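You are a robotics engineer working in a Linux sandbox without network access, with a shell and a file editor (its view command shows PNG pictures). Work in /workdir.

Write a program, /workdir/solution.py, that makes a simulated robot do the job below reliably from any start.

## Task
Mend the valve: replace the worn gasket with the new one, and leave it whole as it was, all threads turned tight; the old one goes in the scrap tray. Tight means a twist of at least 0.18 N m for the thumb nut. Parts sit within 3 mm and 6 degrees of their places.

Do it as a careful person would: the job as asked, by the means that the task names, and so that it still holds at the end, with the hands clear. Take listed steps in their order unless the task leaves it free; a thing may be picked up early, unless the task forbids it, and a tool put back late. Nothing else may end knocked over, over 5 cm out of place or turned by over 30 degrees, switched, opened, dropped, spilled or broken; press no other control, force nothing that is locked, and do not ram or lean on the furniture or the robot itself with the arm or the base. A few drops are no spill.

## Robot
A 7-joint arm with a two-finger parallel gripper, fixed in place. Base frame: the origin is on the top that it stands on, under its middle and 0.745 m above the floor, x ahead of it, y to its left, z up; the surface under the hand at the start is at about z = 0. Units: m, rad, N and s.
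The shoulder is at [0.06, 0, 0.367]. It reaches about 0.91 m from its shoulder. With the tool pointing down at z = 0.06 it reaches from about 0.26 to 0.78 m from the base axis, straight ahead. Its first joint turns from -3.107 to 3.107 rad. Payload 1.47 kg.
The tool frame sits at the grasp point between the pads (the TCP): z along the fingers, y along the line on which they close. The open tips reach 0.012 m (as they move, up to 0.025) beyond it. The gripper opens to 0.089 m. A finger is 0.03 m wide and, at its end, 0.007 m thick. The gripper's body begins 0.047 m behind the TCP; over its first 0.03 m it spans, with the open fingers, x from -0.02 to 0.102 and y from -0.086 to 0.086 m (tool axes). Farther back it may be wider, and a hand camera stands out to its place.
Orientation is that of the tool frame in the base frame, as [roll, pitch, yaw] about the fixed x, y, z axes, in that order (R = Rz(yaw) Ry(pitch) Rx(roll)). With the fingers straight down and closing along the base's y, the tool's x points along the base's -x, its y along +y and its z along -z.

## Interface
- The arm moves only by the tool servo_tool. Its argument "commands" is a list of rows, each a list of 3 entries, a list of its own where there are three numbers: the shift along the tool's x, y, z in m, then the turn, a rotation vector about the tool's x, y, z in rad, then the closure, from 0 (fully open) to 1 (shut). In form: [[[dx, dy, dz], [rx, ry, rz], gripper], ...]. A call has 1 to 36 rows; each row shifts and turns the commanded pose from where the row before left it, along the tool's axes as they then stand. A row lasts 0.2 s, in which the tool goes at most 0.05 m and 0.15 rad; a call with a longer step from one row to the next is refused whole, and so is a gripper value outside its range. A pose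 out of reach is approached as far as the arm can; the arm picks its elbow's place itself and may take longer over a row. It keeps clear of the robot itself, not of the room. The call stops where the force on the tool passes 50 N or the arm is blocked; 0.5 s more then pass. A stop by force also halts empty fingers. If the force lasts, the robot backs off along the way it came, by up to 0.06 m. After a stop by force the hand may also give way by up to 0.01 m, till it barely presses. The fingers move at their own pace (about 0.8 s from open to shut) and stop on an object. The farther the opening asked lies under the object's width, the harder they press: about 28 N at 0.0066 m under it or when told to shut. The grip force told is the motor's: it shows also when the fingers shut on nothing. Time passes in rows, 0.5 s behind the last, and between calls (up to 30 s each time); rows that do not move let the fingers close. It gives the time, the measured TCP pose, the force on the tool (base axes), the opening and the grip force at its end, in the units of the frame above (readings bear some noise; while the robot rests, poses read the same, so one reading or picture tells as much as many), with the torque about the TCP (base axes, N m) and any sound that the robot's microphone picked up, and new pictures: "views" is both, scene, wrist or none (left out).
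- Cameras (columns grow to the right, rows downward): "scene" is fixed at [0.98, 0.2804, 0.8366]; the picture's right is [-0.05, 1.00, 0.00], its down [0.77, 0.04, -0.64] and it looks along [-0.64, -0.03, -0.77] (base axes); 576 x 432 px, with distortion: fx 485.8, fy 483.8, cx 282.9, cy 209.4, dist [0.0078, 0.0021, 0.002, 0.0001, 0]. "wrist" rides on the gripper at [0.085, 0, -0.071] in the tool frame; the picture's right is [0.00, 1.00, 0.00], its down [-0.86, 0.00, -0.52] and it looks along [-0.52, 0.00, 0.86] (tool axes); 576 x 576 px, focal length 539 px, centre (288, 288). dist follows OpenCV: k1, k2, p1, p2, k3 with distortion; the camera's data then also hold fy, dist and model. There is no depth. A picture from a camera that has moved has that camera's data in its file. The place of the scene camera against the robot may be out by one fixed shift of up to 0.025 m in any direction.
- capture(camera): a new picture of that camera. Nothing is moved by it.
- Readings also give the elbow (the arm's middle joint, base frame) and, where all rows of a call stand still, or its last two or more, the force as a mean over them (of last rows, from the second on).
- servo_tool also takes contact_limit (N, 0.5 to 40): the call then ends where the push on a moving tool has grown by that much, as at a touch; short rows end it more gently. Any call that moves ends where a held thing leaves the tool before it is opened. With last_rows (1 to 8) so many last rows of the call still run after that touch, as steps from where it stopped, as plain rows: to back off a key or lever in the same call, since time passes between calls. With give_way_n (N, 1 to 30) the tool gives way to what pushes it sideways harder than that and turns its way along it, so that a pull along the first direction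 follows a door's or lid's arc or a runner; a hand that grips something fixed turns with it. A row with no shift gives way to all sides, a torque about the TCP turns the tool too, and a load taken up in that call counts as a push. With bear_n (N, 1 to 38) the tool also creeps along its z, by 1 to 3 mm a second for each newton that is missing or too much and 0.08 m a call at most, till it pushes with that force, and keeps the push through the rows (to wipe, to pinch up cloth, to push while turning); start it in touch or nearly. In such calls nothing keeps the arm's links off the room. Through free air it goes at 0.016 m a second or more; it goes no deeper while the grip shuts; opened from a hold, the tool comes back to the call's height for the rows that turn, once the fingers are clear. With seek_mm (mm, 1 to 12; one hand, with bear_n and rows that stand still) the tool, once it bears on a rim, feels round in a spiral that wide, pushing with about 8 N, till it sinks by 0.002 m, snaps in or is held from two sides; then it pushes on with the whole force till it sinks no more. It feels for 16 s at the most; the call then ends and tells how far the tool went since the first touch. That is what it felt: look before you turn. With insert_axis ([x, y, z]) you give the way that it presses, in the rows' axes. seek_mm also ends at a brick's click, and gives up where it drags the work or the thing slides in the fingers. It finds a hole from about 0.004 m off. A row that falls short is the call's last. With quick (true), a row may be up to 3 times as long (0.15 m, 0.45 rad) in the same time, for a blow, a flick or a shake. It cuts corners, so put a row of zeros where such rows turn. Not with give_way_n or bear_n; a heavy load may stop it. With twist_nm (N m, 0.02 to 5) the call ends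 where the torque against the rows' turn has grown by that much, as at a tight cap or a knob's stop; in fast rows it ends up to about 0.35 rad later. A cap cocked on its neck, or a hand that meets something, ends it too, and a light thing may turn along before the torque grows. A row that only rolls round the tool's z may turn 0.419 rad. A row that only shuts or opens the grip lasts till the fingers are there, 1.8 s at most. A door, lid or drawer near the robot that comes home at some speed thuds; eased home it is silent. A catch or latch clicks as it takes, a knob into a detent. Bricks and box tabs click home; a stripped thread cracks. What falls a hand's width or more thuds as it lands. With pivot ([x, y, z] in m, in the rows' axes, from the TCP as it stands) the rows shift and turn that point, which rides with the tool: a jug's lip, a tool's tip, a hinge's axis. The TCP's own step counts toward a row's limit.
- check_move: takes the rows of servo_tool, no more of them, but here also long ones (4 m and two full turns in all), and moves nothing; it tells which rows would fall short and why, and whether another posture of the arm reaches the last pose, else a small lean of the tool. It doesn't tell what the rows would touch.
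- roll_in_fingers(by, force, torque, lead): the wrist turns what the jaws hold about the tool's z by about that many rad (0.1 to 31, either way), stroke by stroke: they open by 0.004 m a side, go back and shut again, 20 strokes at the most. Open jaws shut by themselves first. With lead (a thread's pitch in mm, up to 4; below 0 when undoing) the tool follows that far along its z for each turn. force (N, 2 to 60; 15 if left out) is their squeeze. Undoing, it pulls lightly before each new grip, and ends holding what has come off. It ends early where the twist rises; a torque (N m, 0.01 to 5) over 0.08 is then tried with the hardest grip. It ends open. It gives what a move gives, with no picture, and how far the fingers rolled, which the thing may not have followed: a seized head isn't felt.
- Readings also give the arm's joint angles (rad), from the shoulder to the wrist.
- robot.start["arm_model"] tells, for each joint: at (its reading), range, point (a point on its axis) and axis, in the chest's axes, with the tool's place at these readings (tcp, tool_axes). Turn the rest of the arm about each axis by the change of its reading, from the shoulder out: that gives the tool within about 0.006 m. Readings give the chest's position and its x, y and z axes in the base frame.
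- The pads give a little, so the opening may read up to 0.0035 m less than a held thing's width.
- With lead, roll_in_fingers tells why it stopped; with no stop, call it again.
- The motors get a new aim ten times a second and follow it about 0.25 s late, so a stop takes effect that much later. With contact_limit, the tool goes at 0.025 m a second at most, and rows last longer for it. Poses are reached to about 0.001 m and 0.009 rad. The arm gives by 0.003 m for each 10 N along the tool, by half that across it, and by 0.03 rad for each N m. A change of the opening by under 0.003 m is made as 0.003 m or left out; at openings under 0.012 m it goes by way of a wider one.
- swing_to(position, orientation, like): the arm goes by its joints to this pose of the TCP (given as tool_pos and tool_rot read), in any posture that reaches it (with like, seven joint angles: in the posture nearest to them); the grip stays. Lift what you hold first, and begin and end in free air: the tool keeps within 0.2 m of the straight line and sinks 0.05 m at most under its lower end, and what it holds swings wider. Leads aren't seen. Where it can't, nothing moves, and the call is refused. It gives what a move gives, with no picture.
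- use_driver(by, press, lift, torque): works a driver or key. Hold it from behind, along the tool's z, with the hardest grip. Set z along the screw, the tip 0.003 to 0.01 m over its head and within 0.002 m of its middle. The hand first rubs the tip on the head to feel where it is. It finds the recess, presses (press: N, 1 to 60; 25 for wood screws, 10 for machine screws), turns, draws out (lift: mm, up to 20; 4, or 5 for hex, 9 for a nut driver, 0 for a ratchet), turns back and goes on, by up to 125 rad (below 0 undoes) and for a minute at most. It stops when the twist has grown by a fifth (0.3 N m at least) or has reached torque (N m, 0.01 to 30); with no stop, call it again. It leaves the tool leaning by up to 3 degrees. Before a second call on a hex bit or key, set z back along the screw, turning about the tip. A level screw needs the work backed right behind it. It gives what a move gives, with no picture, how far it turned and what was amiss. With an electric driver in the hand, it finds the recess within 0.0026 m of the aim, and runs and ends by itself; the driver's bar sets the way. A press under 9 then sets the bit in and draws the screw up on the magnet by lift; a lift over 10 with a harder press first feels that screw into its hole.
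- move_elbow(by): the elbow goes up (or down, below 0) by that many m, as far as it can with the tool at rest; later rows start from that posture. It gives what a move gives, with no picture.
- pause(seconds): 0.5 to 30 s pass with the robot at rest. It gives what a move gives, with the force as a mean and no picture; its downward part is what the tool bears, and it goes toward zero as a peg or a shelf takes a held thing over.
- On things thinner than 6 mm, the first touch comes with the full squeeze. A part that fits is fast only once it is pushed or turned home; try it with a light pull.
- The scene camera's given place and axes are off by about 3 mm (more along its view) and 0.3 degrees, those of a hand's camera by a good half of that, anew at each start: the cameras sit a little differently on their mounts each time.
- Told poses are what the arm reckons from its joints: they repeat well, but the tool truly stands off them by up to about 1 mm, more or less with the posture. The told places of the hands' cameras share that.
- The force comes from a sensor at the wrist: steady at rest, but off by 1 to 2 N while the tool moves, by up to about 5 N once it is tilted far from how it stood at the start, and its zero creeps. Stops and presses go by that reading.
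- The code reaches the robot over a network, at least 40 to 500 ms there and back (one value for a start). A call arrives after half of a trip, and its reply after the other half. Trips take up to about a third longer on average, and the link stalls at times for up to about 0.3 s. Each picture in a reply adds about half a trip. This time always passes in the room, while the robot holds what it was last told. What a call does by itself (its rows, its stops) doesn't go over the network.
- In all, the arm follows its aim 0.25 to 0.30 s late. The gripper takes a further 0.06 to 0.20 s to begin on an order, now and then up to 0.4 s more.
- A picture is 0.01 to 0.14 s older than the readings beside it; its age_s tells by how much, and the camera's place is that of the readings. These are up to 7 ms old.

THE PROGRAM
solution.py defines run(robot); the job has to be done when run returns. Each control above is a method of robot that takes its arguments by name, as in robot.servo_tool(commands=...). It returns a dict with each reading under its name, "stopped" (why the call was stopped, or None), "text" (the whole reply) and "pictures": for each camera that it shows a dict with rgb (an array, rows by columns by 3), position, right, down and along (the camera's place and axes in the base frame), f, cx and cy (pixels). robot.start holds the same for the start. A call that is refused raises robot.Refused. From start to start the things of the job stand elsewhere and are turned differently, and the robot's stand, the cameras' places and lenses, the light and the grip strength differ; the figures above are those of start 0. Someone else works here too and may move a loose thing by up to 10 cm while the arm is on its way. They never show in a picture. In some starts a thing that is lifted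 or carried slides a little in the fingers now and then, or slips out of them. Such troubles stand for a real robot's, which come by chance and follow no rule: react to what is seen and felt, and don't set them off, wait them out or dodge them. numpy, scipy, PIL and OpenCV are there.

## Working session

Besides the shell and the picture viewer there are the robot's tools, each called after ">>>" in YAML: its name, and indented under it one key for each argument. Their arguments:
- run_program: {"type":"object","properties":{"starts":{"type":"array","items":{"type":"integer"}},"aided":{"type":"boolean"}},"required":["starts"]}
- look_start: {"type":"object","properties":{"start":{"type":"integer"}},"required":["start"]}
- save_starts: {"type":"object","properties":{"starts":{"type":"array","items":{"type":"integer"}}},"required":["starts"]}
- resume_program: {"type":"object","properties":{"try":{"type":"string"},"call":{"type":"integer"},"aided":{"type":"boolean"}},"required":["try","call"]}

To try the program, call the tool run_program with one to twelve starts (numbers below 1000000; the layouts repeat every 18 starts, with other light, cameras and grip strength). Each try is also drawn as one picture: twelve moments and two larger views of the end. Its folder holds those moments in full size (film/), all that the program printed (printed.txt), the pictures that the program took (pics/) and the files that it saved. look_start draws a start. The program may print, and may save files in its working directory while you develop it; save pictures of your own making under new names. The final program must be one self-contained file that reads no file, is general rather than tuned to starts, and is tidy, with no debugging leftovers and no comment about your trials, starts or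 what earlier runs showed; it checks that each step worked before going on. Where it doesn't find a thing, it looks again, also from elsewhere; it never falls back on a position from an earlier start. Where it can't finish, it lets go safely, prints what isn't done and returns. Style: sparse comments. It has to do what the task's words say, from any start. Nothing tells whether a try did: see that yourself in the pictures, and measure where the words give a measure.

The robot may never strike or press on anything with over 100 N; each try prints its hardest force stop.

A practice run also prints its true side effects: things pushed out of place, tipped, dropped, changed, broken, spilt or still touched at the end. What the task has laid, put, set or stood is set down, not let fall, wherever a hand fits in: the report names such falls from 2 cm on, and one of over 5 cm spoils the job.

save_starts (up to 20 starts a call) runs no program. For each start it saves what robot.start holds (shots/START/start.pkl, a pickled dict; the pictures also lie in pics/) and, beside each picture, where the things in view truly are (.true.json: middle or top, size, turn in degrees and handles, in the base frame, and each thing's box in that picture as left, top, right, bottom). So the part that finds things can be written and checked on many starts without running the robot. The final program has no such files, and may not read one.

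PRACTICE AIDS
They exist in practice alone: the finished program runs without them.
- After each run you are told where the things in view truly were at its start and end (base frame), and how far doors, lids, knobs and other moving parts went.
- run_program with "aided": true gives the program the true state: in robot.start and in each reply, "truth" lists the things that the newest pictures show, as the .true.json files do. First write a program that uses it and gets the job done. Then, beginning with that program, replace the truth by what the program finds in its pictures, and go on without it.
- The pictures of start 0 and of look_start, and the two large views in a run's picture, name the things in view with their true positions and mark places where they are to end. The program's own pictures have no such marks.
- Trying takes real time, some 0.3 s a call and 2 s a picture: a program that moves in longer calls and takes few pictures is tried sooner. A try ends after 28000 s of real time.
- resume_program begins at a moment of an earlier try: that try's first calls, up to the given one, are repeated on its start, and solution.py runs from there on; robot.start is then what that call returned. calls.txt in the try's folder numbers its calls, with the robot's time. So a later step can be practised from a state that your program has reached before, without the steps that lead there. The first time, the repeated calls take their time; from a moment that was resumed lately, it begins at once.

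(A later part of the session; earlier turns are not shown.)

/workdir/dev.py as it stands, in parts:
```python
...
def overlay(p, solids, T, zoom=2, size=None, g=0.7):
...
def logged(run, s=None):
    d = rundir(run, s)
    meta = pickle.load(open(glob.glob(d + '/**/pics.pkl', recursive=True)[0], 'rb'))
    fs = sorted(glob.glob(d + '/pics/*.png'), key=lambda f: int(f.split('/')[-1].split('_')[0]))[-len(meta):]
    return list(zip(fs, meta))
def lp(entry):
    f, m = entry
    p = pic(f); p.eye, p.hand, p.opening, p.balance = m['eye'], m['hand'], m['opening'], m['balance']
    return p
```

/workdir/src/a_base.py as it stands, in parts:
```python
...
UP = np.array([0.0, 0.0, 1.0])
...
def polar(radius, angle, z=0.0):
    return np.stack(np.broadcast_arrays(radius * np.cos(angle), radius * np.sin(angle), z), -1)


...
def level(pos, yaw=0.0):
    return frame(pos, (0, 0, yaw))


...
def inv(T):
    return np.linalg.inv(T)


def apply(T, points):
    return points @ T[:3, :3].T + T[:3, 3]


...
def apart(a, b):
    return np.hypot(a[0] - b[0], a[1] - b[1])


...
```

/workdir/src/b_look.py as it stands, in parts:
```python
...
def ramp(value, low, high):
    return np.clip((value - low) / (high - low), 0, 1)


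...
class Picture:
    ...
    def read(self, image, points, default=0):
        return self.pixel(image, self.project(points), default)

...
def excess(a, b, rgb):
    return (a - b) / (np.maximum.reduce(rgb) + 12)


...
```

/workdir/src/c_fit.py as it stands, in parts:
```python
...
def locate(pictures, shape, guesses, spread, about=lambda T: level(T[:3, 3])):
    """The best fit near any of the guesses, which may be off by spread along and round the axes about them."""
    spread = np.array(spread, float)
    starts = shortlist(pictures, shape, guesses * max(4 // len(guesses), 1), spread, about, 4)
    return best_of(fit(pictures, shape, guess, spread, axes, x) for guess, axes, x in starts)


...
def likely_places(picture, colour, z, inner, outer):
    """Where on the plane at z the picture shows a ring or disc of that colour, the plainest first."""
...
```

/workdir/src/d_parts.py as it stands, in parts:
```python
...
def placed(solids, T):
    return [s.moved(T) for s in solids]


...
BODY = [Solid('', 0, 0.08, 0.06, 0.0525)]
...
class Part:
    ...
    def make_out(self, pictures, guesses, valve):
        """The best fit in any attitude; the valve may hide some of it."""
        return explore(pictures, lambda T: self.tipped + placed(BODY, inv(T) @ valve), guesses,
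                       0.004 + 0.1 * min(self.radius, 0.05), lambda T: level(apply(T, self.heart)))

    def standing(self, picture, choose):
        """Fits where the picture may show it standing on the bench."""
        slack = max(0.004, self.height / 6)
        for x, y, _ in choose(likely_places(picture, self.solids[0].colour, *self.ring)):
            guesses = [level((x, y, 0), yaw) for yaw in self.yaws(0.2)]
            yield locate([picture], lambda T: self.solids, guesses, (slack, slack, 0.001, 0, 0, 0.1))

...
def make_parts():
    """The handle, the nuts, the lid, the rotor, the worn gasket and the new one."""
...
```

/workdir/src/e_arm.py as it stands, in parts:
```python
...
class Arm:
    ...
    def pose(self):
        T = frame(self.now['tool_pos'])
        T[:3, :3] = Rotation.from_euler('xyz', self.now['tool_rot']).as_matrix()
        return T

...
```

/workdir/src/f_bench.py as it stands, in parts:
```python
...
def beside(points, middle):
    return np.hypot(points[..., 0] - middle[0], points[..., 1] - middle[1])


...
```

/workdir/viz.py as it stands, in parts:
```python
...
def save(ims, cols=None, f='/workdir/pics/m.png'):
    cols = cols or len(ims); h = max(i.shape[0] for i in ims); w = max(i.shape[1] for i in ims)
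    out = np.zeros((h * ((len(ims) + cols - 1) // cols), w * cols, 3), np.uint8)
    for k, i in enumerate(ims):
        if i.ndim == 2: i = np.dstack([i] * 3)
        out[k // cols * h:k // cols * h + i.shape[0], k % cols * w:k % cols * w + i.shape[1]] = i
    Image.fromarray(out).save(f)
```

```bash
cd /workdir && grep -h REFUSED runs/038_start*/log.txt | cut -c1-330 | sort -k4 | head -14; echo; grep -n -A50 "CARRY new" runs/038_start49/log.txt | grep -v -E "UNTWIST|SWING" | cut -c1-250 | head -60
```

```text
1086 2737.9 REFUSED swing_to it found no way there; nothing moved
1244 3077.8 REFUSED swing_to it found no way there; nothing moved
1281 3168.9 REFUSED swing_to it found no way there; nothing moved
218  547.9 REFUSED swing_to it found no way there; nothing moved
253  547.5 REFUSED swing_to it found no way there; nothing moved
263  674.3 REFUSED swing_to it found no way there; nothing moved
267  683.1 REFUSED swing_to it found no way there; nothing moved
272  698.3 REFUSED swing_to it found no way there; nothing moved
276  706.9 REFUSED swing_to it found no way there; nothing moved
334  755.0 REFUSED swing_to it found no way there; nothing moved
422  991.6 REFUSED swing_to it found no way there; nothing moved

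168:323  671.5 CARRY new gasket
169-323  671.5   reach new gasket [ 0.85  0.57  0.03  1.33  0.    0.44 -0.  ] awk 0.13
170-325  680.2     at [0.85 0.57 0.09 1.33 0.44] over 0.38 [-0.02  0.95  0.82  1.85 -0.37  0.59 -1.32]
171-326  680.2 RAISE LOST the new gasket is not where it was
172-328  683.2 FIND new gasket
173-330  690.2     at [0.9  0.59 0.4  0.   0.43] over 0.40 [-0.1   0.12  1.04  1.92 -0.15  0.73  0.1 ]
174-331  690.2     make_out 1 q 0.57 ('[267.2, 398.5, 30.4] [-28.6, 38.8, -146.4]', 'lean 57', 'bottom -11.6') # [70]
175-331  690.2   EXAMINE new gasket [267.2, 398.5, 30.4] [-28.6, 38.8, -146.4] lean 57 | true [0.416, 0.549, 0.005] yaw 140.0 tilt 0 err [-150.1, -154.1, 27.8] dyaw 1.6
176-333  701.4     at [ 1.14  0.52  0.21 -0.05  0.22] over 0.40 [ 0.21  0.34  0.95  2.21 -0.53  0.56  0.44]
177-335  703.6     at [ 1.17  0.42  0.21 -0.08  0.22] over 0.21 [ 0.09 -0.22  1.12  2.59  0.4   0.46 -0.21]
178-337  705.8     at [0.96 0.47 0.21 0.13 0.22] over 0.21 [-0.16  0.1   1.1   2.43 -0.12  0.45 -0.06]
179-338  705.8     make_out 3 q 0.33 ('[250.0, 399.8, 18.4] [-52.2, -21.8, 27.5]', 'lean 81', 'bottom -31.0') # [71, 72, 73]
180-338  705.8   examined False
181-338  705.8     make_out 1 q 0.43 ('[420.5, 547.8, 39.8] [16.8, 28.4, -3.5]', 'lean 35', 'bottom 11.0') # [70]
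182-338  705.8     make_out 1 q 0.67 ('[316.2, 330.2, 128.4] [5.1, -57.0, -58.1]', 'lean 92', 'bottom 78.2') # [70]
183-338  705.8   EXAMINE new gasket [316.2, 330.2, 128.4] [5.1, -57.0, -58.1] lean 92 | true [0.416, 0.549, 0.005] yaw 140.0 tilt 0 err [-102.5, -215.3, 123.3] dyaw 17.9
184-340  719.7     at [ 1.    0.5   0.31 -0.07  0.18] over 0.31 [-0.34 -0.05  1.33  2.17  0.05  0.8   0.04]
185-342  721.9     at [ 0.98  0.39  0.31 -0.06  0.18] over 0.31 [ 0.05 -0.57  0.87  2.5   0.56  0.92 -0.36]
186-344  724.1     at [0.79 0.46 0.31 0.13 0.18] over 0.31 [-0.2  -0.23  0.95  2.3   0.3   0.81 -0.36]
187-345  724.1     make_out 3 q 0.23 ('[299.8, 337.4, 114.6] [-50.4, -27.3, 42.4]', 'lean 90', 'bottom 64.6') # [74, 75, 76]
188-345  724.1   examined False
189-345  724.1     make_out 1 q 0.53 ('[499.5, 617.9, 48.8] [55.9, 0.6, -134.8]', 'lean 77', 'bottom 0.1') # [70]
190-345  724.1   EXAMINE new gasket [499.5, 617.9, 48.8] [55.9, 0.6, -134.8] lean 77 | true [0.416, 0.549, 0.005] yaw 140.0 tilt 0 err [80.3, 72.0, 44.8] dyaw 13.2
191-347  736.6     at [ 1.01  0.74  0.22 -0.05  0.71] over 0.31 [ 0.65  0.79  0.37  1.56 -1.02  0.21  0.81]
192-349  738.8     at [ 1.    0.64  0.22 -0.04  0.71] over 0.22 [ 0.76  0.49  0.12  1.95 -1.36 -0.03  1.25]
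193-351  740.9     at [0.88 0.7  0.22 0.09 0.71] over 0.22 [ 0.4   0.7   0.44  1.76 -1.02  0.08  0.68]
194-352  740.9     make_out 3 q 0.32 ('[493.9, 630.9, 61.4] [32.6, 46.5, -10.4]', 'lean 83', 'bottom 11.8') # [77, 78, 79]
195-352  740.9   examined False
196-352  740.9     make_out 1 q 0.42 ('[335.6, 447.2, 104.4] [-48.1, 21.8, 159.8]', 'lean 67', 'bottom 58.4') # [70]
197-354  753.2     at [0.68 0.64 0.39 0.   0.65] over 0.39 [-0.2   0.26  0.93  1.93 -0.47  0.43  0.33]
198-355  753.2   EXAMINE new gasket [416.3, 547.5, -0.1] [0.0, -0.0, 68.2] lean 0 | true [0.416, 0.549, 0.005] yaw 140.0 tilt 0 err [0.3, -1.5, -0.6] dyaw 0.2
199-357  760.5     at [ 1.04  0.67  0.18 -0.05  0.55] over 0.39 [ 0.51  0.7   0.54  1.81 -1.08  0.3   0.84]
200-359  762.6     at [ 1.04  0.56  0.18 -0.05  0.55] over 0.18 [ 0.47  0.42  0.46  2.19 -1.3   0.11  1.12]
201-361  764.8     at [0.9  0.62 0.18 0.1  0.55] over 0.18 [ 0.26  0.61  0.58  2.   -1.05  0.17  0.68]
202-362  764.8     make_out 3 q 0.31 ('[414.1, 552.4, -9.8] [-19.1, 4.3, -5.8]', 'lean 20', 'bottom -26.9') # [81, 82, 83]
203-362  764.8   examined False
204-362  764.8     make_out 1 q 0.71 ('[518.4, 626.1, 42.4] [48.0, 18.9, -155.6]', 'lean 64', 'bottom -2.5') # [80]
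205-362  764.8   EXAMINE new gasket [518.4, 626.1, 42.4] [48.0, 18.9, -155.6] lean 64 | true [0.416, 0.549, 0.005] yaw 140.0 tilt 0 err [99.4, 79.9, 39.4] dyaw -7.6
206-364  775.3     at [ 0.99  0.76  0.21 -0.05  0.74] over 0.21 [ 0.61  0.86  0.43  1.48 -1.17  0.22  0.9 ]
207-366  777.5     at [ 0.98  0.65  0.21 -0.04  0.74] over 0.21 [ 0.66  0.56  0.22  1.86 -1.62  0.02  1.47]
208-368  779.6     at [0.86 0.72 0.21 0.08 0.74] over 0.21 [ 0.38  0.76  0.45  1.68 -1.16  0.08  0.79]
209-369  779.6     make_out 3 q 0.33 ('[496.0, 627.8, 28.8] [7.1, -56.7, 127.2]', 'lean 85', 'bottom -21.0') # [84, 85, 86]
210-369  779.6   examined False
211-369  779.6     make_out 1 q 0.77 ('[529.0, 634.9, 45.2] [46.8, -21.6, -109.3]', 'lean 64', 'bottom 0.2') # [80]
212-369  779.6   EXAMINE new gasket [529.0, 634.9, 45.2] [46.8, -21.6, -109.3] lean 64 | true [0.416, 0.549, 0.005] yaw 140.0 tilt 0 err [110.1, 88.7, 42.1] dyaw -33.3
213-370  788.4     at [ 0.99  0.77  0.21 -0.05  0.76] over 0.21 [ 0.64  0.88  0.39  1.44 -1.15  0.21  0.9 ]
214-372  790.6     at [ 0.98  0.66  0.21 -0.04  0.76] over 0.21 [ 0.71  0.58  0.15  1.82 -1.64 -0.    1.52]
215-374  792.7     at [0.86 0.73 0.21 0.08 0.76] over 0.21 [ 0.42  0.78  0.41  1.64 -1.16  0.07  0.8 ]
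216-375  792.7     make_out 3 q 0.33 ('[518.1, 649.5, 27.0] [57.1, -1.7, 46.3]', 'lean 86', 'bottom -22.9') # [87, 88, 89]
217-375  792.7   examined False
218-375  792.7     make_out 1 q 0.53 ('[488.0, 588.2, 57.3] [48.1, 24.9, -165.7]', 'lean 71', 'bottom 10.1') # [80]
```

```bash
cd /workdir && sed -n '123,216p' runs/038_start48/log.txt | cut -c1-330 | sed 's/out of reach, approached as far as the arm can/OOR/; s/(the readings are from af//' ; grep "^ 24.*valve" runs/038_start48/log.txt | cut -c1-400
```

```text
249  646.7 CARRY lid
249  646.7   reach lid [ 1.13  0.38  0.13 -0.08  0.    0.   -0.  ] awk 0.01
251  653.5     at [ 1.13  0.38  0.19 -0.08  0.  ] over 0.19 [ 1.88  0.56 -1.    2.01 -2.54 -0.9   2.65]
252  653.5   see lid #55 [0.85] shift 0.5 [222.8, 343.3, 79.9] [0.0, -0.0, 45.1] | true [0.213, 0.353, 0.1] yaw 45.0 tilt 0 err [-0.1, 0.2, -0.1] dyaw 0.1
254  655.9   see lid #56 [0.79] shift 0.4 [223.1, 343.3, 79.6] [0.0, -0.0, 45.1] | true [0.213, 0.353, 0.1] yaw 45.0 tilt 0 err [0.2, 0.2, -0.4] dyaw 0.1
257  661.2   hand lid #57 [0.67, 0.66] chg [0.2, 0.0, -0.3] [-0.0, -0.1, -0.0] w 0.048 27.7 | true [0.213, 0.353, 0.1] yaw 45.0 tilt 0 err [0.2, 0.2, -0.3] dyaw -0.1
260  669.7     servo_tool {} z 0.2149 F [0.2, 0.1, -1.9] T 0.0 w 0.048 ['OOR: row 11 (row 11: joint 6 at its end (1 is at the shoulder); short by 0.026 m and 0.0 rad)'] 
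260  669.7 RAISE CRAMPED a pose is out of reach
260  669.7 UNTWIST [1.025, 1.319, -0.969, 0.407, -2.215, -1.583, 2.85] [ 0.9   0.57  0.21  0.08  0.   -0.   -0.  ]
261  671.0     servo_tool {} z 0.2294 F [0.4, 0.1, -1.7] T -0.01 w 0.048 ['OOR: row 2 (row 2: joint 6 at its end (1 is at the shoulder); short by 0.024 m and 0.0 rad)'] 
261  671.0 RAISE CRAMPED a pose is out of reach
263  674.3 REFUSED swing_to it found no way there; nothing moved
263  677.9     servo_tool {} z 0.3192 F [0.1, 0.0, -1.9] T -0.01 w 0.048 ['OOR: row 10 (row 10: joint 6 at its end (1 is at the shoulder); short by 0.028 m and 0.017 rad)'] 
263  677.9 RAISE CRAMPED a pose is out of reach
264  679.0     servo_tool {} z 0.3181 F [0.1, 0.0, -2.0] T -0.01 w 0.048 ['OOR: row 1 (row 1: joint 6 at its end (1 is at the shoulder); short by 0.007 m and 0.035 rad)'] 
264  679.0 RAISE CRAMPED a pose is out of reach
264  679.0 UNTWIST [1.038, 1.093, -0.675, 0.457, -2.546, -1.672, 2.894] [0.92 0.54 0.32 0.08 0.   0.01 0.  ]
267  683.1 REFUSED swing_to it found no way there; nothing moved
267  686.2     servo_tool {} z 0.319 F [0.0, -0.2, -2.1] T -0.01 w 0.048 ['OOR: row 9 (row 9: joint 6, 7 at its end (1 is at the shoulder); short by 0.016 m and 0.035 rad)'] 
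267  686.2 RAISE CRAMPED a pose is out of reach
269  693.5     servo_tool {} z 0.1998 F [0.4, 0.0, -2.1] T 0.01 w 0.048 ["OOR: row 8 (row 8: the arm would meet the robot's body; short by 0.009 m and 0.0 rad)"] 
269  693.5 RAISE CRAMPED a pose is out of reach
269  693.5 UNTWIST [2.726, 0.459, -1.459, 2.347, -2.517, -0.846, 2.674] [ 1.52  0.3   0.2  -0.22 -0.   -0.    0.  ]
270  695.6     servo_tool {} z 0.3147 F [0.1, 0.1, -2.1] T 0.0 w 0.048 ["OOR: row 6 (row 6: the arm would meet the robot's body; short by 0.006 m and 0.0 rad)"] 
270  695.6 RAISE CRAMPED a pose is out of reach
272  698.3 REFUSED swing_to it found no way there; nothing moved
272  701.2     servo_tool {} z 0.3198 F [0.3, 0.4, -1.8] T -0.01 w 0.048 ["OOR: row 8 (row 8: the arm would meet the robot's body; short by 0.009 m and 0.017 rad)"] 
272  701.2 RAISE CRAMPED a pose is out of reach
273  703.4     servo_tool {} z 0.3194 F [0.2, 0.1, -2.2] T 0.0 w 0.048 ["OOR: row 5 (row 5: the arm would meet the robot's body; short by 0.017 m and 0.07 rad)"] 
273  703.4 RAISE CRAMPED a pose is out of reach
273  703.4 UNTWIST [2.653, 0.44, -1.559, 1.995, -2.663, -1.18, 2.957] [ 1.42  0.34  0.32 -0.33  0.    0.01  0.  ]
276  706.9 REFUSED swing_to it found no way there; nothing moved
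276  709.6     servo_tool {} z 0.3204 F [0.2, 0.0, -2.1] T -0.01 w 0.048 ['OOR: row 7 (row 7: joint 6, 7 at its end (1 is at the shoulder); short by 0.013 m and 0.07 rad)'] 
276  709.6 RAISE CRAMPED a pose is out of reach
278  721.6     servo_tool {'contact_limit': 4} z 0.1292 F [-0.1, 0.2, -2.1] T -0.01 w 0.0476 [] stopped in row 15: touch; cp now lies on the row's line, as far along as the tool got
280  724.9 FIND lid
281  727.5     servo_tool {} z 0.3231 F [0.0, 0.1, -0.4] T -0.01 w 0.0888 ['OOR: row 8 (row 8: joint 6, 7 at its end (1 is at the shoulder); short by 0.022 m and 0.0 rad)'] 
281  727.5 RAISE CRAMPED a pose is out of reach
281  727.5 UNTWIST [1.662, 1.08, -1.518, 1.274, -2.051, -1.658, 3.065] [ 1.04  0.49  0.32 -0.59  0.    0.01  0.  ]
283  730.8     servo_tool {} z 0.3206 F [0.1, 0.4, -0.3] T 0.0 w 0.0888 ["OOR: row 6 (row 6: the arm would meet the robot's body; short by 0.011 m and 0.07 rad)"] 
283  730.8 RAISE CRAMPED a pose is out of reach
284  735.2 SWING [1.098, -0.297, 0.026, 2.37, 0.012, 1.056, -0.012]
287  741.1     at [1.05 0.55 0.39 0.   0.3 ] over 0.39 [ 1.02  0.04  0.02  1.9  -0.    0.91 -0.  ]
288  741.1     make_out 1 q 0.76 ('[329.9, 419.9, 40.1] [-13.6, 24.1, 4.0]', 'lean 29', 'bottom 11.0') # [58]
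288  741.1   EXAMINE lid [329.9, 419.9, 40.1] [-13.6, 24.1, 4.0] lean 29 | true [0.336, 0.438, 0.053] yaw 0.0 tilt 29 err [2.0, 1.2, 4.6] dyaw 4.0
290  754.5     at [ 1.05  0.56  0.23 -0.06  0.31] over 0.39 [ 1.01  0.24  0.04  2.16 -0.06  0.43  0.12]
292  757.0     at [ 1.06  0.46  0.23 -0.06  0.31] over 0.23 [ 1.   -0.06  0.06  2.54 -0.04  0.34  0.1 ]
294  759.6     at [0.88 0.51 0.23 0.12 0.31] over 0.23 [ 0.88  0.12 -0.01  2.33  0.11  0.39 -0.21]
295  759.6     make_out 3 q 0.74 ('[330.0, 419.9, 38.8] [27.8, -0.3, 123.9]', 'lean 29', 'bottom 9.6') # [59, 60, 61]
295  759.6   examined True
295  759.6   found #58 [0.19, 0.24] [330.0, 419.9, 38.8] [-13.7, 24.2, 3.9] lean 29 | true [0.336, 0.438, 0.053] yaw 0.0 tilt 29 err [2.1, 1.2, 3.3] dyaw 3.9
295  759.6   reach lid [ 0.98  0.52  0.08 -0.62 -0.12 -0.49  0.03] awk 0.44
297  785.2     at [ 0.96  0.55  0.14 -0.6  -0.49] over 0.23 [ 0.95  0.91 -0.09  1.23  0.21  1.5   0.48]
298  785.2   see lid #62 [0.74] shift 0.3 [330.0, 419.6, 38.8] [-13.7, 24.2, 3.9] | true [0.336, 0.438, 0.053] yaw 0.0 tilt 29 err [2.1, 1.0, 3.3] dyaw 3.9
300  787.6   see lid #63 [0.67] shift 0.2 [330.2, 419.7, 38.7] [-13.7, 24.2, 4.1] | true [0.336, 0.438, 0.053] yaw 0.0 tilt 29 err [2.3, 1.1, 3.2] dyaw 4.1
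303  792.8   hand lid #64 [0.61, 0.62] chg [-0.6, 0.1, -0.1] [-0.1, 0.3, -0.5] w 0.048 27.5 | true [0.336, 0.438, 0.053] yaw 1.0 tilt 29 err [1.9, 1.1, 3.2] dyaw 3.0
307  803.9     at [1.2  0.51 0.06 0.11 0.  ] over 0.17 [ 1.2   0.56  0.01  2.06 -0.08  0.49 -0.04]
308  803.9   hand lid #65 [0.1, 0.22] chg [-0.0, 0.0, 0.0] [-0.0, 0.0, -0.0] w 0.0476 27.6 | true [0.233, 0.482, 0.05] yaw 61.0 tilt 34 err [92.9, -50.1, 6.2] dyaw -57.0
311  808.8     servo_tool {'contact_limit': 4} z 0.0808 F [1.2, 0.8, 0.3] T 0.04 w 0.0476 [] stopped in row 2: touch; cp now lies on the row's line, as far along as the tool got
312  810.7     servo_tool {'contact_limit': 8} z 0.0808 F [0.2, 1.4, 0.9] T 0.02 w 0.0476 [] stopped in row 5: touch; cp now lies on the row's line, as far along as the tool got
314  812.4   hand lid #66 [0.11, 0.78] chg [-16.1, -5.2, 4.8] [-7.0, 28.6, 4.2] w 0.0476 27.6 | true [0.237, 0.491, 0.045] yaw 60.0 tilt 30 err [0.1, 1.0, 2.2] dyaw 3.0
317  818.5     servo_tool {'contact_limit': 4} z 0.0802 F [1.6, 0.1, 1.9] T 0.03 w 0.0468 [] stopped in row 2: touch; cp now lies on the row's line, as far along as the tool got
318  820.4     servo_tool {'contact_limit': 8} z 0.0799 F [0.2, 1.1, 1.6] T -0.01 w 0.0468 [] stopped in row 6: touch; cp now lies on the row's line, as far along as the tool got
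320  822.1   hand lid #67 [0.09, 0.46] chg [-12.3, -1.8, -1.4] [-3.5, 20.5, 3.5] w 0.0468 25.3 | true [0.246, 0.504, 0.043] yaw 62.0 tilt 24 err [-1.2, -0.9, 2.2] dyaw 0.7
321  824.7     servo_tool {} z 0.064 F [-0.5, -1.3, 0.9] T 0.04 w 0.0468 [] stopped in row 4: the force on the tool passed its limit at 94 N 
321  824.7 RAISE BLOCKED the arm was stopped on its way
324  833.5     servo_tool {} z 0.0908 F [-0.1, -0.4, 4.2] T 0.0 w 0.03 [] stopped in row 8: the held thing left the tool; cp is now the measured one
324  833.5 RAISE LOST a part slipped out of the fingers
324  833.5    seen scene [('new gasket', [0.362, 0.405, 0.005], 86.0, 0), ('valve lid', [0.233, 0.477, 0.056], 150.0, 31), ('thumb nut', [0.273, 0.624, 0.01], 64.0, 0), ('thumb nut', [0.263, 0.193, 0.01], 32.0, 0), ('thumb nut', [0.323, 0.218, 0.01], -147.0, 0), ('valve handle', [0.383, 0.294, 0.018], 80.0, 0)]
324  833.5    seen wrist [('new gasket', [0.362, 0.405, 0.005], 86.0, 0), ('valve lid', [0.232, 0.479, 0.054], 148.0, 30), ('thumb nut', [0.273, 0.624, 0.01], 64.0, 0), ('thumb nut', [0.263, 0.193, 0.01], 32.0, 0), ('thumb nut', [0.323, 0.218, 0.01], -147.0, 0), ('valve handle', [0.383, 0.294, 0.018], 80.0, 0)]
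326  838.1 FIND lid
328  846.6     at [1.21 0.56 0.39 0.   0.33] over 0.39 [ 1.51  0.67 -0.68  1.   -2.66 -1.27  2.88]
329  846.6     make_out 1 q 0.76 ('[240.8, 497.5, 11.0] [5.8, 1.0, 141.3]', 'lean 6', 'bottom 4.8') # [70]
329  846.6   EXAMINE lid [240.8, 497.5, 11.0] [5.8, 1.0, 141.3] lean 6 | true [0.232, 0.487, 0.027] yaw 141.0 tilt 5 err [1.0, 1.4, 3.9] dyaw 0.3
331  859.9     at [ 1.26  0.58  0.2  -0.04  0.36] over 0.39 [ 1.67  0.82 -0.75  1.42 -2.38 -0.82  2.65]
333  862.4     at [ 1.3   0.48  0.2  -0.08  0.36] over 0.20 [ 1.92  0.48 -0.83  1.95 -2.47 -0.58  2.62]
335  865.0     at [1.11 0.52 0.2  0.11 0.36] over 0.20 [ 1.55  0.58 -0.71  1.78 -2.38 -0.68  2.36]
336  865.0     make_out 3 q 0.67 ('[240.3, 496.9, 5.4] [4.8, 0.8, 141.2]', 'lean 5', 'bottom 0.3') # [71, 72, 73]
336  865.0   examined True
336  865.0   found #70 [0.21, 0.2] [240.3, 496.9, 5.2] [4.8, 0.8, 141.2] lean 5 | true [0.232, 0.487, 0.027] yaw 141.0 tilt 5 err [0.3, 0.5, -1.9] dyaw 0.2
336  865.0   reach lid [ 1.22  0.53  0.05 -0.33 -0.01 -0.08  0.  ] awk 0.03
338  889.8     at [ 1.22  0.54  0.12 -0.33 -0.08] over 0.20 [ 1.56  1.35 -1.04  0.92 -2.11 -1.39  3.02]
339  889.8   see lid #74 [0.72] shift 0.5 [240.1, 496.4, 5.3] [4.8, 0.8, 141.3] | true [0.232, 0.487, 0.027] yaw 141.0 tilt 5 err [0.1, 0.0, -1.8] dyaw 0.3
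341  892.2   see lid #75 [0.68] shift 0.3 [240.0, 496.7, 5.2] [4.8, 0.8, 141.3] | true [0.232, 0.487, 0.027] yaw 141.0 tilt 5 err [-0.0, 0.3, -1.9] dyaw 0.3
344  897.7   hand lid #76 [0.66, 0.65] chg [-0.9, -0.2, -0.1] [0.2, 0.1, -0.0] w 0.048 27.7 | true [0.233, 0.487, 0.027] yaw 141.0 tilt 5 err [-0.3, 0.1, -2.1] dyaw 0.3
348  906.2     at [ 1.2   0.51  0.06 -0.32 -0.  ] over 0.17 [ 1.7   1.23 -1.02  1.37 -2.07 -1.13  2.8 ]
349  906.2   hand lid #77 [0.11, 0.22] chg [0.0, -0.0, 0.0] [-0.0, 0.0, -0.0] w 0.048 28.0 | true [0.237, 0.465, 0.063] yaw 142.0 tilt 39 err [-4.2, 21.9, -38.1] dyaw -0.7
350  908.5     servo_tool {} z 0.0833 F [1.7, 1.2, 1.5] T 0.08 w 0.048 [] stopped in row 3: the force on the tool passed its limit at 51 N 
350  908.5 RAISE BLOCKED the arm was stopped on its way
353  916.0     at [ 1.2   0.51  0.06  0.72 -0.  ] over 0.17 [ 1.63  1.14 -0.84  1.35 -2.24 -1.04  1.84]
354  916.0   hand lid #78 [0.16, 0.38] chg [0.0, 15.0, -0.4] [19.9, -0.6, 2.0] w 0.048 27.5 | true [0.25, 0.462, 0.06] yaw -159.0 tilt 35 err [2.0, -4.8, -10.9] dyaw 0.8
355  918.5     servo_tool {} z 0.0799 F [-0.2, 1.1, 0.6] T -0.01 w 0.048 [] stopped in row 4: the force on the tool passed its limit at 50 N 
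355  918.5 RAISE BLOCKED the arm was stopped on its way
358  926.1     at [0.78 0.52 0.06 0.41 0.35] over 0.16 [ 1.13  0.91 -0.7   1.84 -1.72 -0.7   1.45]
 24   55.2 valve [223.3, 343.4, -0.0] [0.0, -0.0, 45.0] lens [ 83.8  -0.6 -71.6] tray [433.6, 647.8, 0.0] [0.0, -0.0, 42.0] new [363.4, 404.9, -0.1] [0.0, -0.0, 15.1] park [[0.08, -0.15], [0.23, 0.16], [-0.08, -0.13], [-0.01, -0.16], [0.28, -0.11], [0.19, 0.06]]
```

```bash
cd /workdir && cat > t10.py <<'EOF'
exec(open('/workdir/dev.py').read())
L = logged(38, 49)
P = make_parts(); new = P[-1]
valve = [m for f, m in L if m.get('matches')][0]['matches'][0][3]
true = level((0.416, 0.549, 0), np.radians(140))
ims = []
for i in (69, 70, 80, 81, 82, 83):
    p = lp(L[i])
    f = locate([p], lambda T: new.solids, [true], (0.003, 0.003, 0.001, 0, 0, 0.05))
    pl = likely_places(p, 'dark', *new.ring)
    print(i, 'q %.2f' % f.quality, 'rank', np.flatnonzero(beside(pl, true[:3, 3]) < 0.01), len(pl), [round(x.quality, 2) for x in new.standing(p, lambda a: a[:6])])
    ims.append(overlay(p, new.solids, f.pose, zoom=1))
save(ims, 3)
ps = [lp(L[i]) for i in (81, 82, 83)]
print(locate(ps, lambda T: new.solids, [true], (0.003, 0.003, 0.003, 0.05, 0.05, 0.05)).quality)
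print(new.make_out(ps, [true], valve).quality)
EOF
python3 t10.py; grep -B1 "RAISE CRAMPED" runs/038_start49/log.txt | grep -o "(row [0-9]*: [^;]*" | sed 's/(row [0-9]*: //' | sort | uniq -c; grep UNTWIST runs/038_start49/log.txt | sed 's/.*\] \[/[/' | head -30 | awk '{printf "%s | ", $0} NR%3==0{print ""}'
```

```text
69 q 0.40 rank [] 5 [np.float32(0.1), np.float32(0.05), np.float32(0.04), np.float32(0.05), np.float32(0.04)]
70 q 0.31 rank [0] 30 [np.float32(0.34), np.float32(0.21), np.float32(0.23), np.float32(0.24), np.float32(0.23), np.float32(0.24)]
80 q 0.55 rank [0] 7 [np.float32(0.55), np.float32(0.25), np.float32(0.24), np.float32(0.11), np.float32(0.12), np.float32(0.08)]
81 q 0.35 rank [0] 26 [np.float32(0.34), np.float32(0.29), np.float32(0.3), np.float32(0.19), np.float32(0.2), np.float32(0.1)]
82 q 0.29 rank [0] 15 [np.float32(0.29), np.float32(0.07), np.float32(0.14), np.float32(0.18), np.float32(0.15), np.float32(0.06)]
83 q 0.26 rank [0] 17 [np.float32(0.26), np.float32(0.29), np.float32(0.14), np.float32(0.21), np.float32(0.16), np.float32(0.11)]
0.2940365
0.28279293
      2 joint 2, 4 at its end (1 is at the shoulder)
     35 the arm is stretched
     64 the arm would meet the robot's body
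[ 1.14  0.63  0.2  -0.43  0.05 -0.41 -0.01] | [ 1.19  0.4   0.24 -0.08  0.    0.2   0.  ] | [ 0.6   0.88  0.37 -0.03 -0.    0.85 -0.  ] | 
[ 0.79  0.88  0.32 -0.03  0.    0.85  0.  ] | [ 0.7   0.88  0.32 -0.   -0.    0.85 -0.  ] | [0.73 0.88 0.32 0.04 0.   0.85 0.  ] | 
[ 0.6   0.88  0.21  0.   -0.    0.85 -0.  ] | [ 0.65  0.88  0.34  0.04 -0.01  0.85 -0.  ] | [ 1.07  0.88  0.37 -0.   -0.    0.85 -0.  ] | 
[ 1.13  0.88  0.32 -0.01  0.    0.85  0.  ] | [ 1.14  0.88  0.32 -0.02  0.01  0.85  0.  ] | [ 0.99  0.88  0.23  0.04 -0.    0.78 -0.  ] | 
[ 1.12  0.88  0.32 -0.01 -0.    0.82 -0.  ] | [ 1.14  0.88  0.32 -0.02 -0.    0.84 -0.  ] | [1.07 0.88 0.32 0.04 0.   0.85 0.  ] | 
[ 0.92  0.88  0.32 -0.03 -0.    0.85 -0.  ] | [ 0.85  0.88  0.32 -0.01 -0.    0.85 -0.  ] | [0.84 0.88 0.34 0.04 0.   0.85 0.  ] | 
[ 1.43  0.64  0.41 -0.01 -0.    0.55 -0.  ] | [ 2.08  0.52  0.39 -0.11 -0.    0.25 -0.  ] | [ 0.36  0.13  0.23 -0.26  0.01  0.    0.  ] | 
[-1.41  0.12  0.32 -0.06  0.   -0.   -0.  ] | [-1.31  0.14  0.2   1.37 -0.   -0.23  0.  ] | [-0.93  0.09  0.36 -0.25  0.   -0.   -0.  ] | 
[-1.61  0.15  0.23  0.4  -0.   -0.    0.  ] | [ 1.29  0.13  0.21 -0.26  0.   -0.   -0.  ] | [ 0.58  0.13  0.21 -0.22 -0.   -0.    0.  ] | 
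[ 0.45  0.11  0.32 -0.47  0.   -0.   -0.  ] | [ 1.94  0.26  0.22  0.11 -0.01  0.   -0.  ] | [ 1.96  0.26  0.32  0.11 -0.    0.   -0.  ] | 
```

View /workdir/pics/m.png

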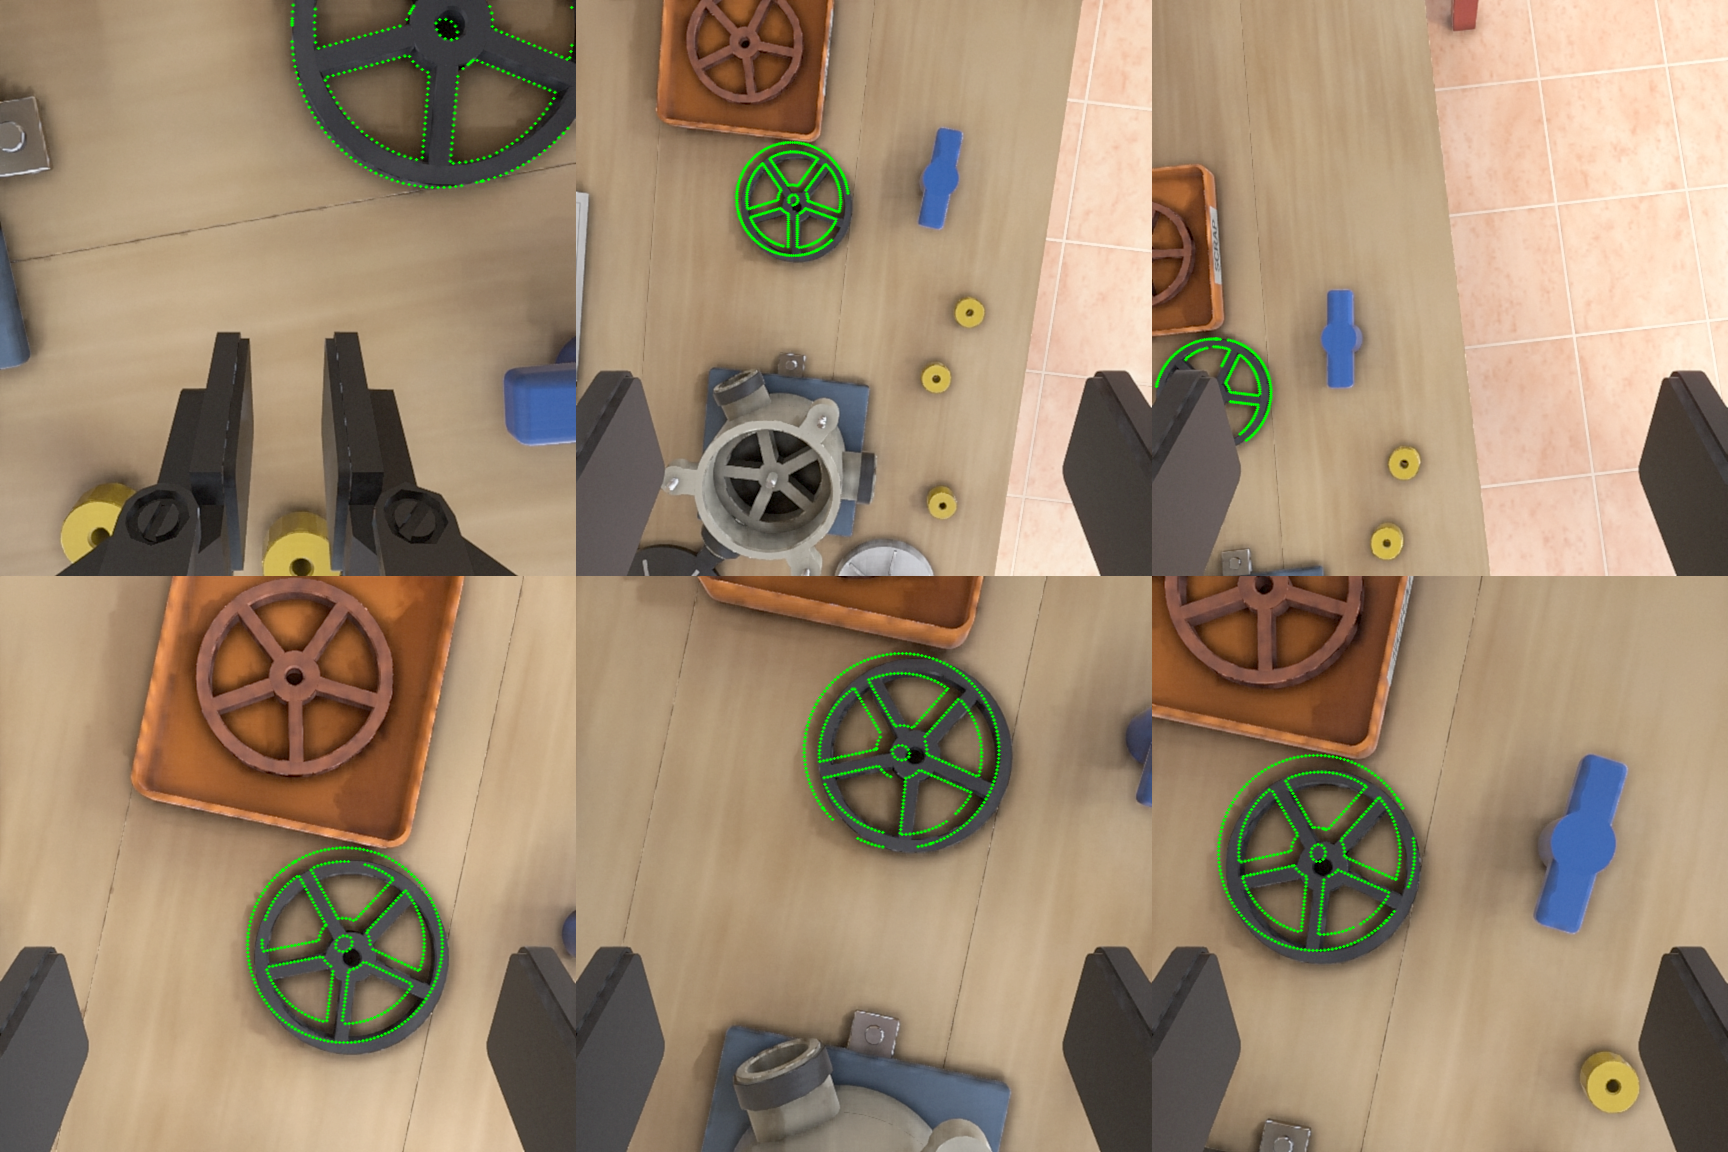

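```bash
cd /workdir && cat > ev.py <<'EOF'
exec(open('/workdir/dev.py').read())
NAMES = {'handle': 'valve handle', 'lid': 'valve lid', 'rotor': 'valve rotor'}
P = make_parts(); P = {p.name: p for p in (P[0], P[1][0], *P[2:])}
def terr(part, pose, truth):
    ts = [t for t in truth or [] if t['name'] == NAMES.get(part.name, part.name) and 'centre' in t]
    if not ts: return None
    t = min(ts, key=lambda t: apart(t['centre'], pose[:3, 3]))
    mine = apply(pose, part.height / 2 * UP)
    if part.name == 'lid': mine = mine + polar(0.014, np.radians(t['yaw'] + 90))
    return (mine - t['centre']) * 1000, t['tilt']
def samples(runs, names):
    for run in runs:
        for d in sorted(glob.glob(f'/workdir/runs/{run:03d}_start*')):
            s = int(d.split('start')[1])
            for i, (f, m) in enumerate(logged(run, s)[:100]):
                for name, a, (q, T), valve in m.get('matches', [])[:1]:
                    if name in names and q > 0.3:
                        e = terr(P[name], T, m['truth'])
                        if e and np.abs(e[0]).max() < 8 and e[1] < 3: yield run, s, i, (f, m), P[name], a, valve
if __name__ == '__main__':
    old = colour_map
    def variant(lo, hi):
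        def f(name, rgb):
            if name != 'dark': return old(name, rgb)
            r, g, b = rgb
            shade = -np.log(r + g + b + 30) / 0.5
            return (shade - np.median(shade)) * (1 - ramp(excess(r, b, rgb), lo, hi))
        return f
    V = {'old': old, '15-30': variant(0.15, 0.3), '10-25': variant(0.1, 0.25), '20-36': variant(0.2, 0.36)}
    R = {}
    for run, s, i, e, part, a, valve in samples([int(sys.argv[1])], ('lid', 'new gasket')):
        for k, f in V.items():
            colour_map = f; p = lp(e)
            r = locate([p], lambda T: part.solids + placed(BODY, inv(T) @ valve), [a[0]], a[1])
            where = 'valve' if apart(r.pose[:3, 3], valve[:3, 3]) < 0.02 else 'bench'
            R.setdefault((part.name, where, k), []).append([r.quality, *terr(part, r.pose, e[1]['truth'])[0]])
    for k in sorted(R):
        a = np.array(R[k]); print(k, len(a), 'q mean %.2f min %.2f' % (a[:, 0].mean(), a[:, 0].min()), 'rms', np.round(np.sqrt((a[:, 1:] ** 2).mean(0)), 2), 'max', np.round(abs(a[:, 1:]).max(0), 1))
    L = logged(38, 49); true = level((0.416, 0.549, 0), np.radians(140))
    for k, f in V.items():
        colour_map = f
        print(k, [(round(float(r.quality), 2), round(1000 * apart(r.pose[:3, 3], true[:3, 3]), 1)) for r in (locate([lp(L[i])], lambda T: P['new gasket'].solids, [true], (0.003, 0.003, 0.001, 0, 0, 0.05)) for i in (69, 70, 80, 81, 82, 83))])
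EOF
python3 ev.py 38 > a.txt & python3 ev.py 29 > b.txt; wait; cat a.txt; head -16 b.txt
```

```text
('lid', 'bench', '10-25') 66 q mean 0.56 min 0.39 rms [0.46 0.52 0.46] max [1.  1.4 1.2]
('lid', 'bench', '15-30') 66 q mean 0.58 min 0.40 rms [0.47 0.52 0.47] max [1.  1.4 1.2]
('lid', 'bench', '20-36') 66 q mean 0.61 min 0.44 rms [0.47 0.52 0.49] max [1.  1.3 1.2]
('lid', 'bench', 'old') 66 q mean 0.72 min 0.51 rms [0.46 0.52 0.45] max [1.  1.5 1.2]
('lid', 'valve', '10-25') 46 q mean 0.55 min 0.42 rms [0.35 0.55 0.26] max [1.  1.4 0.7]
('lid', 'valve', '15-30') 46 q mean 0.60 min 0.48 rms [0.35 0.58 0.28] max [1.  1.4 0.6]
('lid', 'valve', '20-36') 46 q mean 0.66 min 0.51 rms [0.35 0.57 0.29] max [1.  1.4 0.6]
('lid', 'valve', 'old') 46 q mean 0.77 min 0.61 rms [0.35 0.56 0.27] max [1.  1.4 0.6]
('new gasket', 'bench', '10-25') 24 q mean 0.92 min 0.82 rms [0.64 0.65 0.82] max [1.3 1.4 1.4]
('new gasket', 'bench', '15-30') 24 q mean 0.93 min 0.84 rms [0.64 0.65 0.82] max [1.3 1.4 1.4]
('new gasket', 'bench', '20-36') 24 q mean 0.93 min 0.85 rms [0.64 0.65 0.82] max [1.3 1.4 1.4]
('new gasket', 'bench', 'old') 24 q mean 0.64 min 0.45 rms [0.64 0.65 0.83] max [1.3 1.4 1.4]
('new gasket', 'valve', '10-25') 16 q mean 0.68 min 0.58 rms [0.48 0.66 0.5 ] max [0.8 1.6 1.1]
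('new gasket', 'valve', '15-30') 16 q mean 0.65 min 0.57 rms [0.49 0.66 0.5 ] max [0.8 1.6 1.1]
('new gasket', 'valve', '20-36') 16 q mean 0.62 min 0.56 rms [0.49 0.66 0.51] max [0.8 1.6 1.1]
('new gasket', 'valve', 'old') 16 q mean 0.59 min 0.52 rms [0.48 0.66 0.51] max [0.8 1.6 1.1]
old [(0.4, np.float64(0.3)), (0.31, np.float64(6.5)), (0.55, np.float64(1.5)), (0.35, np.float64(6.7)), (0.29, np.float64(6.8)), (0.26, np.float64(7.0))]
15-30 [(0.93, np.float64(0.3)), (0.94, np.float64(1.3)), (0.99, np.float64(1.6)), (0.93, np.float64(0.6)), (0.95, np.float64(0.9)), (0.94, np.float64(1.2))]
10-25 [(0.94, np.float64(0.3)), (0.97, np.float64(1.3)), (0.98, np.float64(1.6)), (0.93, np.float64(0.6)), (0.94, np.float64(0.9)), (0.95, np.float64(1.2))]
20-36 [(0.94, np.float64(0.3)), (0.93, np.float64(1.3)), (0.98, np.float64(1.7)), (0.94, np.float64(0.6)), (0.93, np.float64(0.9)), (0.94, np.float64(1.2))]
('lid', 'bench', '10-25') 45 q mean 0.55 min 0.38 rms [0.84 0.76 0.38] max [1.5 1.6 0.9]
('lid', 'bench', '15-30') 45 q mean 0.58 min 0.39 rms [0.84 0.76 0.39] max [1.5 1.6 0.9]
('lid', 'bench', '20-36') 45 q mean 0.62 min 0.45 rms [0.83 0.76 0.37] max [1.5 1.6 0.9]
('lid', 'bench', 'old') 45 q mean 0.74 min 0.58 rms [0.79 0.81 0.29] max [1.5 1.7 0.7]
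('lid', 'valve', '10-25') 58 q mean 0.55 min 0.45 rms [0.62 0.83 0.24] max [1.4 1.8 0.6]
('lid', 'valve', '15-30') 58 q mean 0.60 min 0.50 rms [0.61 0.85 0.25] max [1.4 1.9 0.6]
('lid', 'valve', '20-36') 58 q mean 0.66 min 0.53 rms [0.61 0.85 0.26] max [1.4 1.9 0.6]
('lid', 'valve', 'old') 58 q mean 0.77 min 0.62 rms [0.61 0.85 0.24] max [1.4 1.9 0.6]
('new gasket', 'bench', '10-25') 33 q mean 0.92 min 0.81 rms [0.61 0.7  0.84] max [1.6 1.8 1.2]
('new gasket', 'bench', '15-30') 33 q mean 0.93 min 0.83 rms [0.61 0.7  0.83] max [1.6 1.8 1.2]
('new gasket', 'bench', '20-36') 33 q mean 0.92 min 0.82 rms [0.61 0.7  0.83] max [1.6 1.8 1.2]
('new gasket', 'bench', 'old') 33 q mean 0.65 min 0.44 rms [0.61 0.7  0.84] max [1.6 1.8 1.2]
('new gasket', 'valve', '10-25') 22 q mean 0.70 min 0.62 rms [0.72 0.78 0.6 ] max [1.5 1.5 1. ]
('new gasket', 'valve', '15-30') 22 q mean 0.68 min 0.61 rms [0.72 0.78 0.59] max [1.5 1.5 1. ]
('new gasket', 'valve', '20-36') 22 q mean 0.65 min 0.58 rms [0.72 0.78 0.59] max [1.5 1.5 1. ]
('new gasket', 'valve', 'old') 22 q mean 0.61 min 0.55 rms [0.72 0.78 0.59] max [1.5 1.5 1.1]
```

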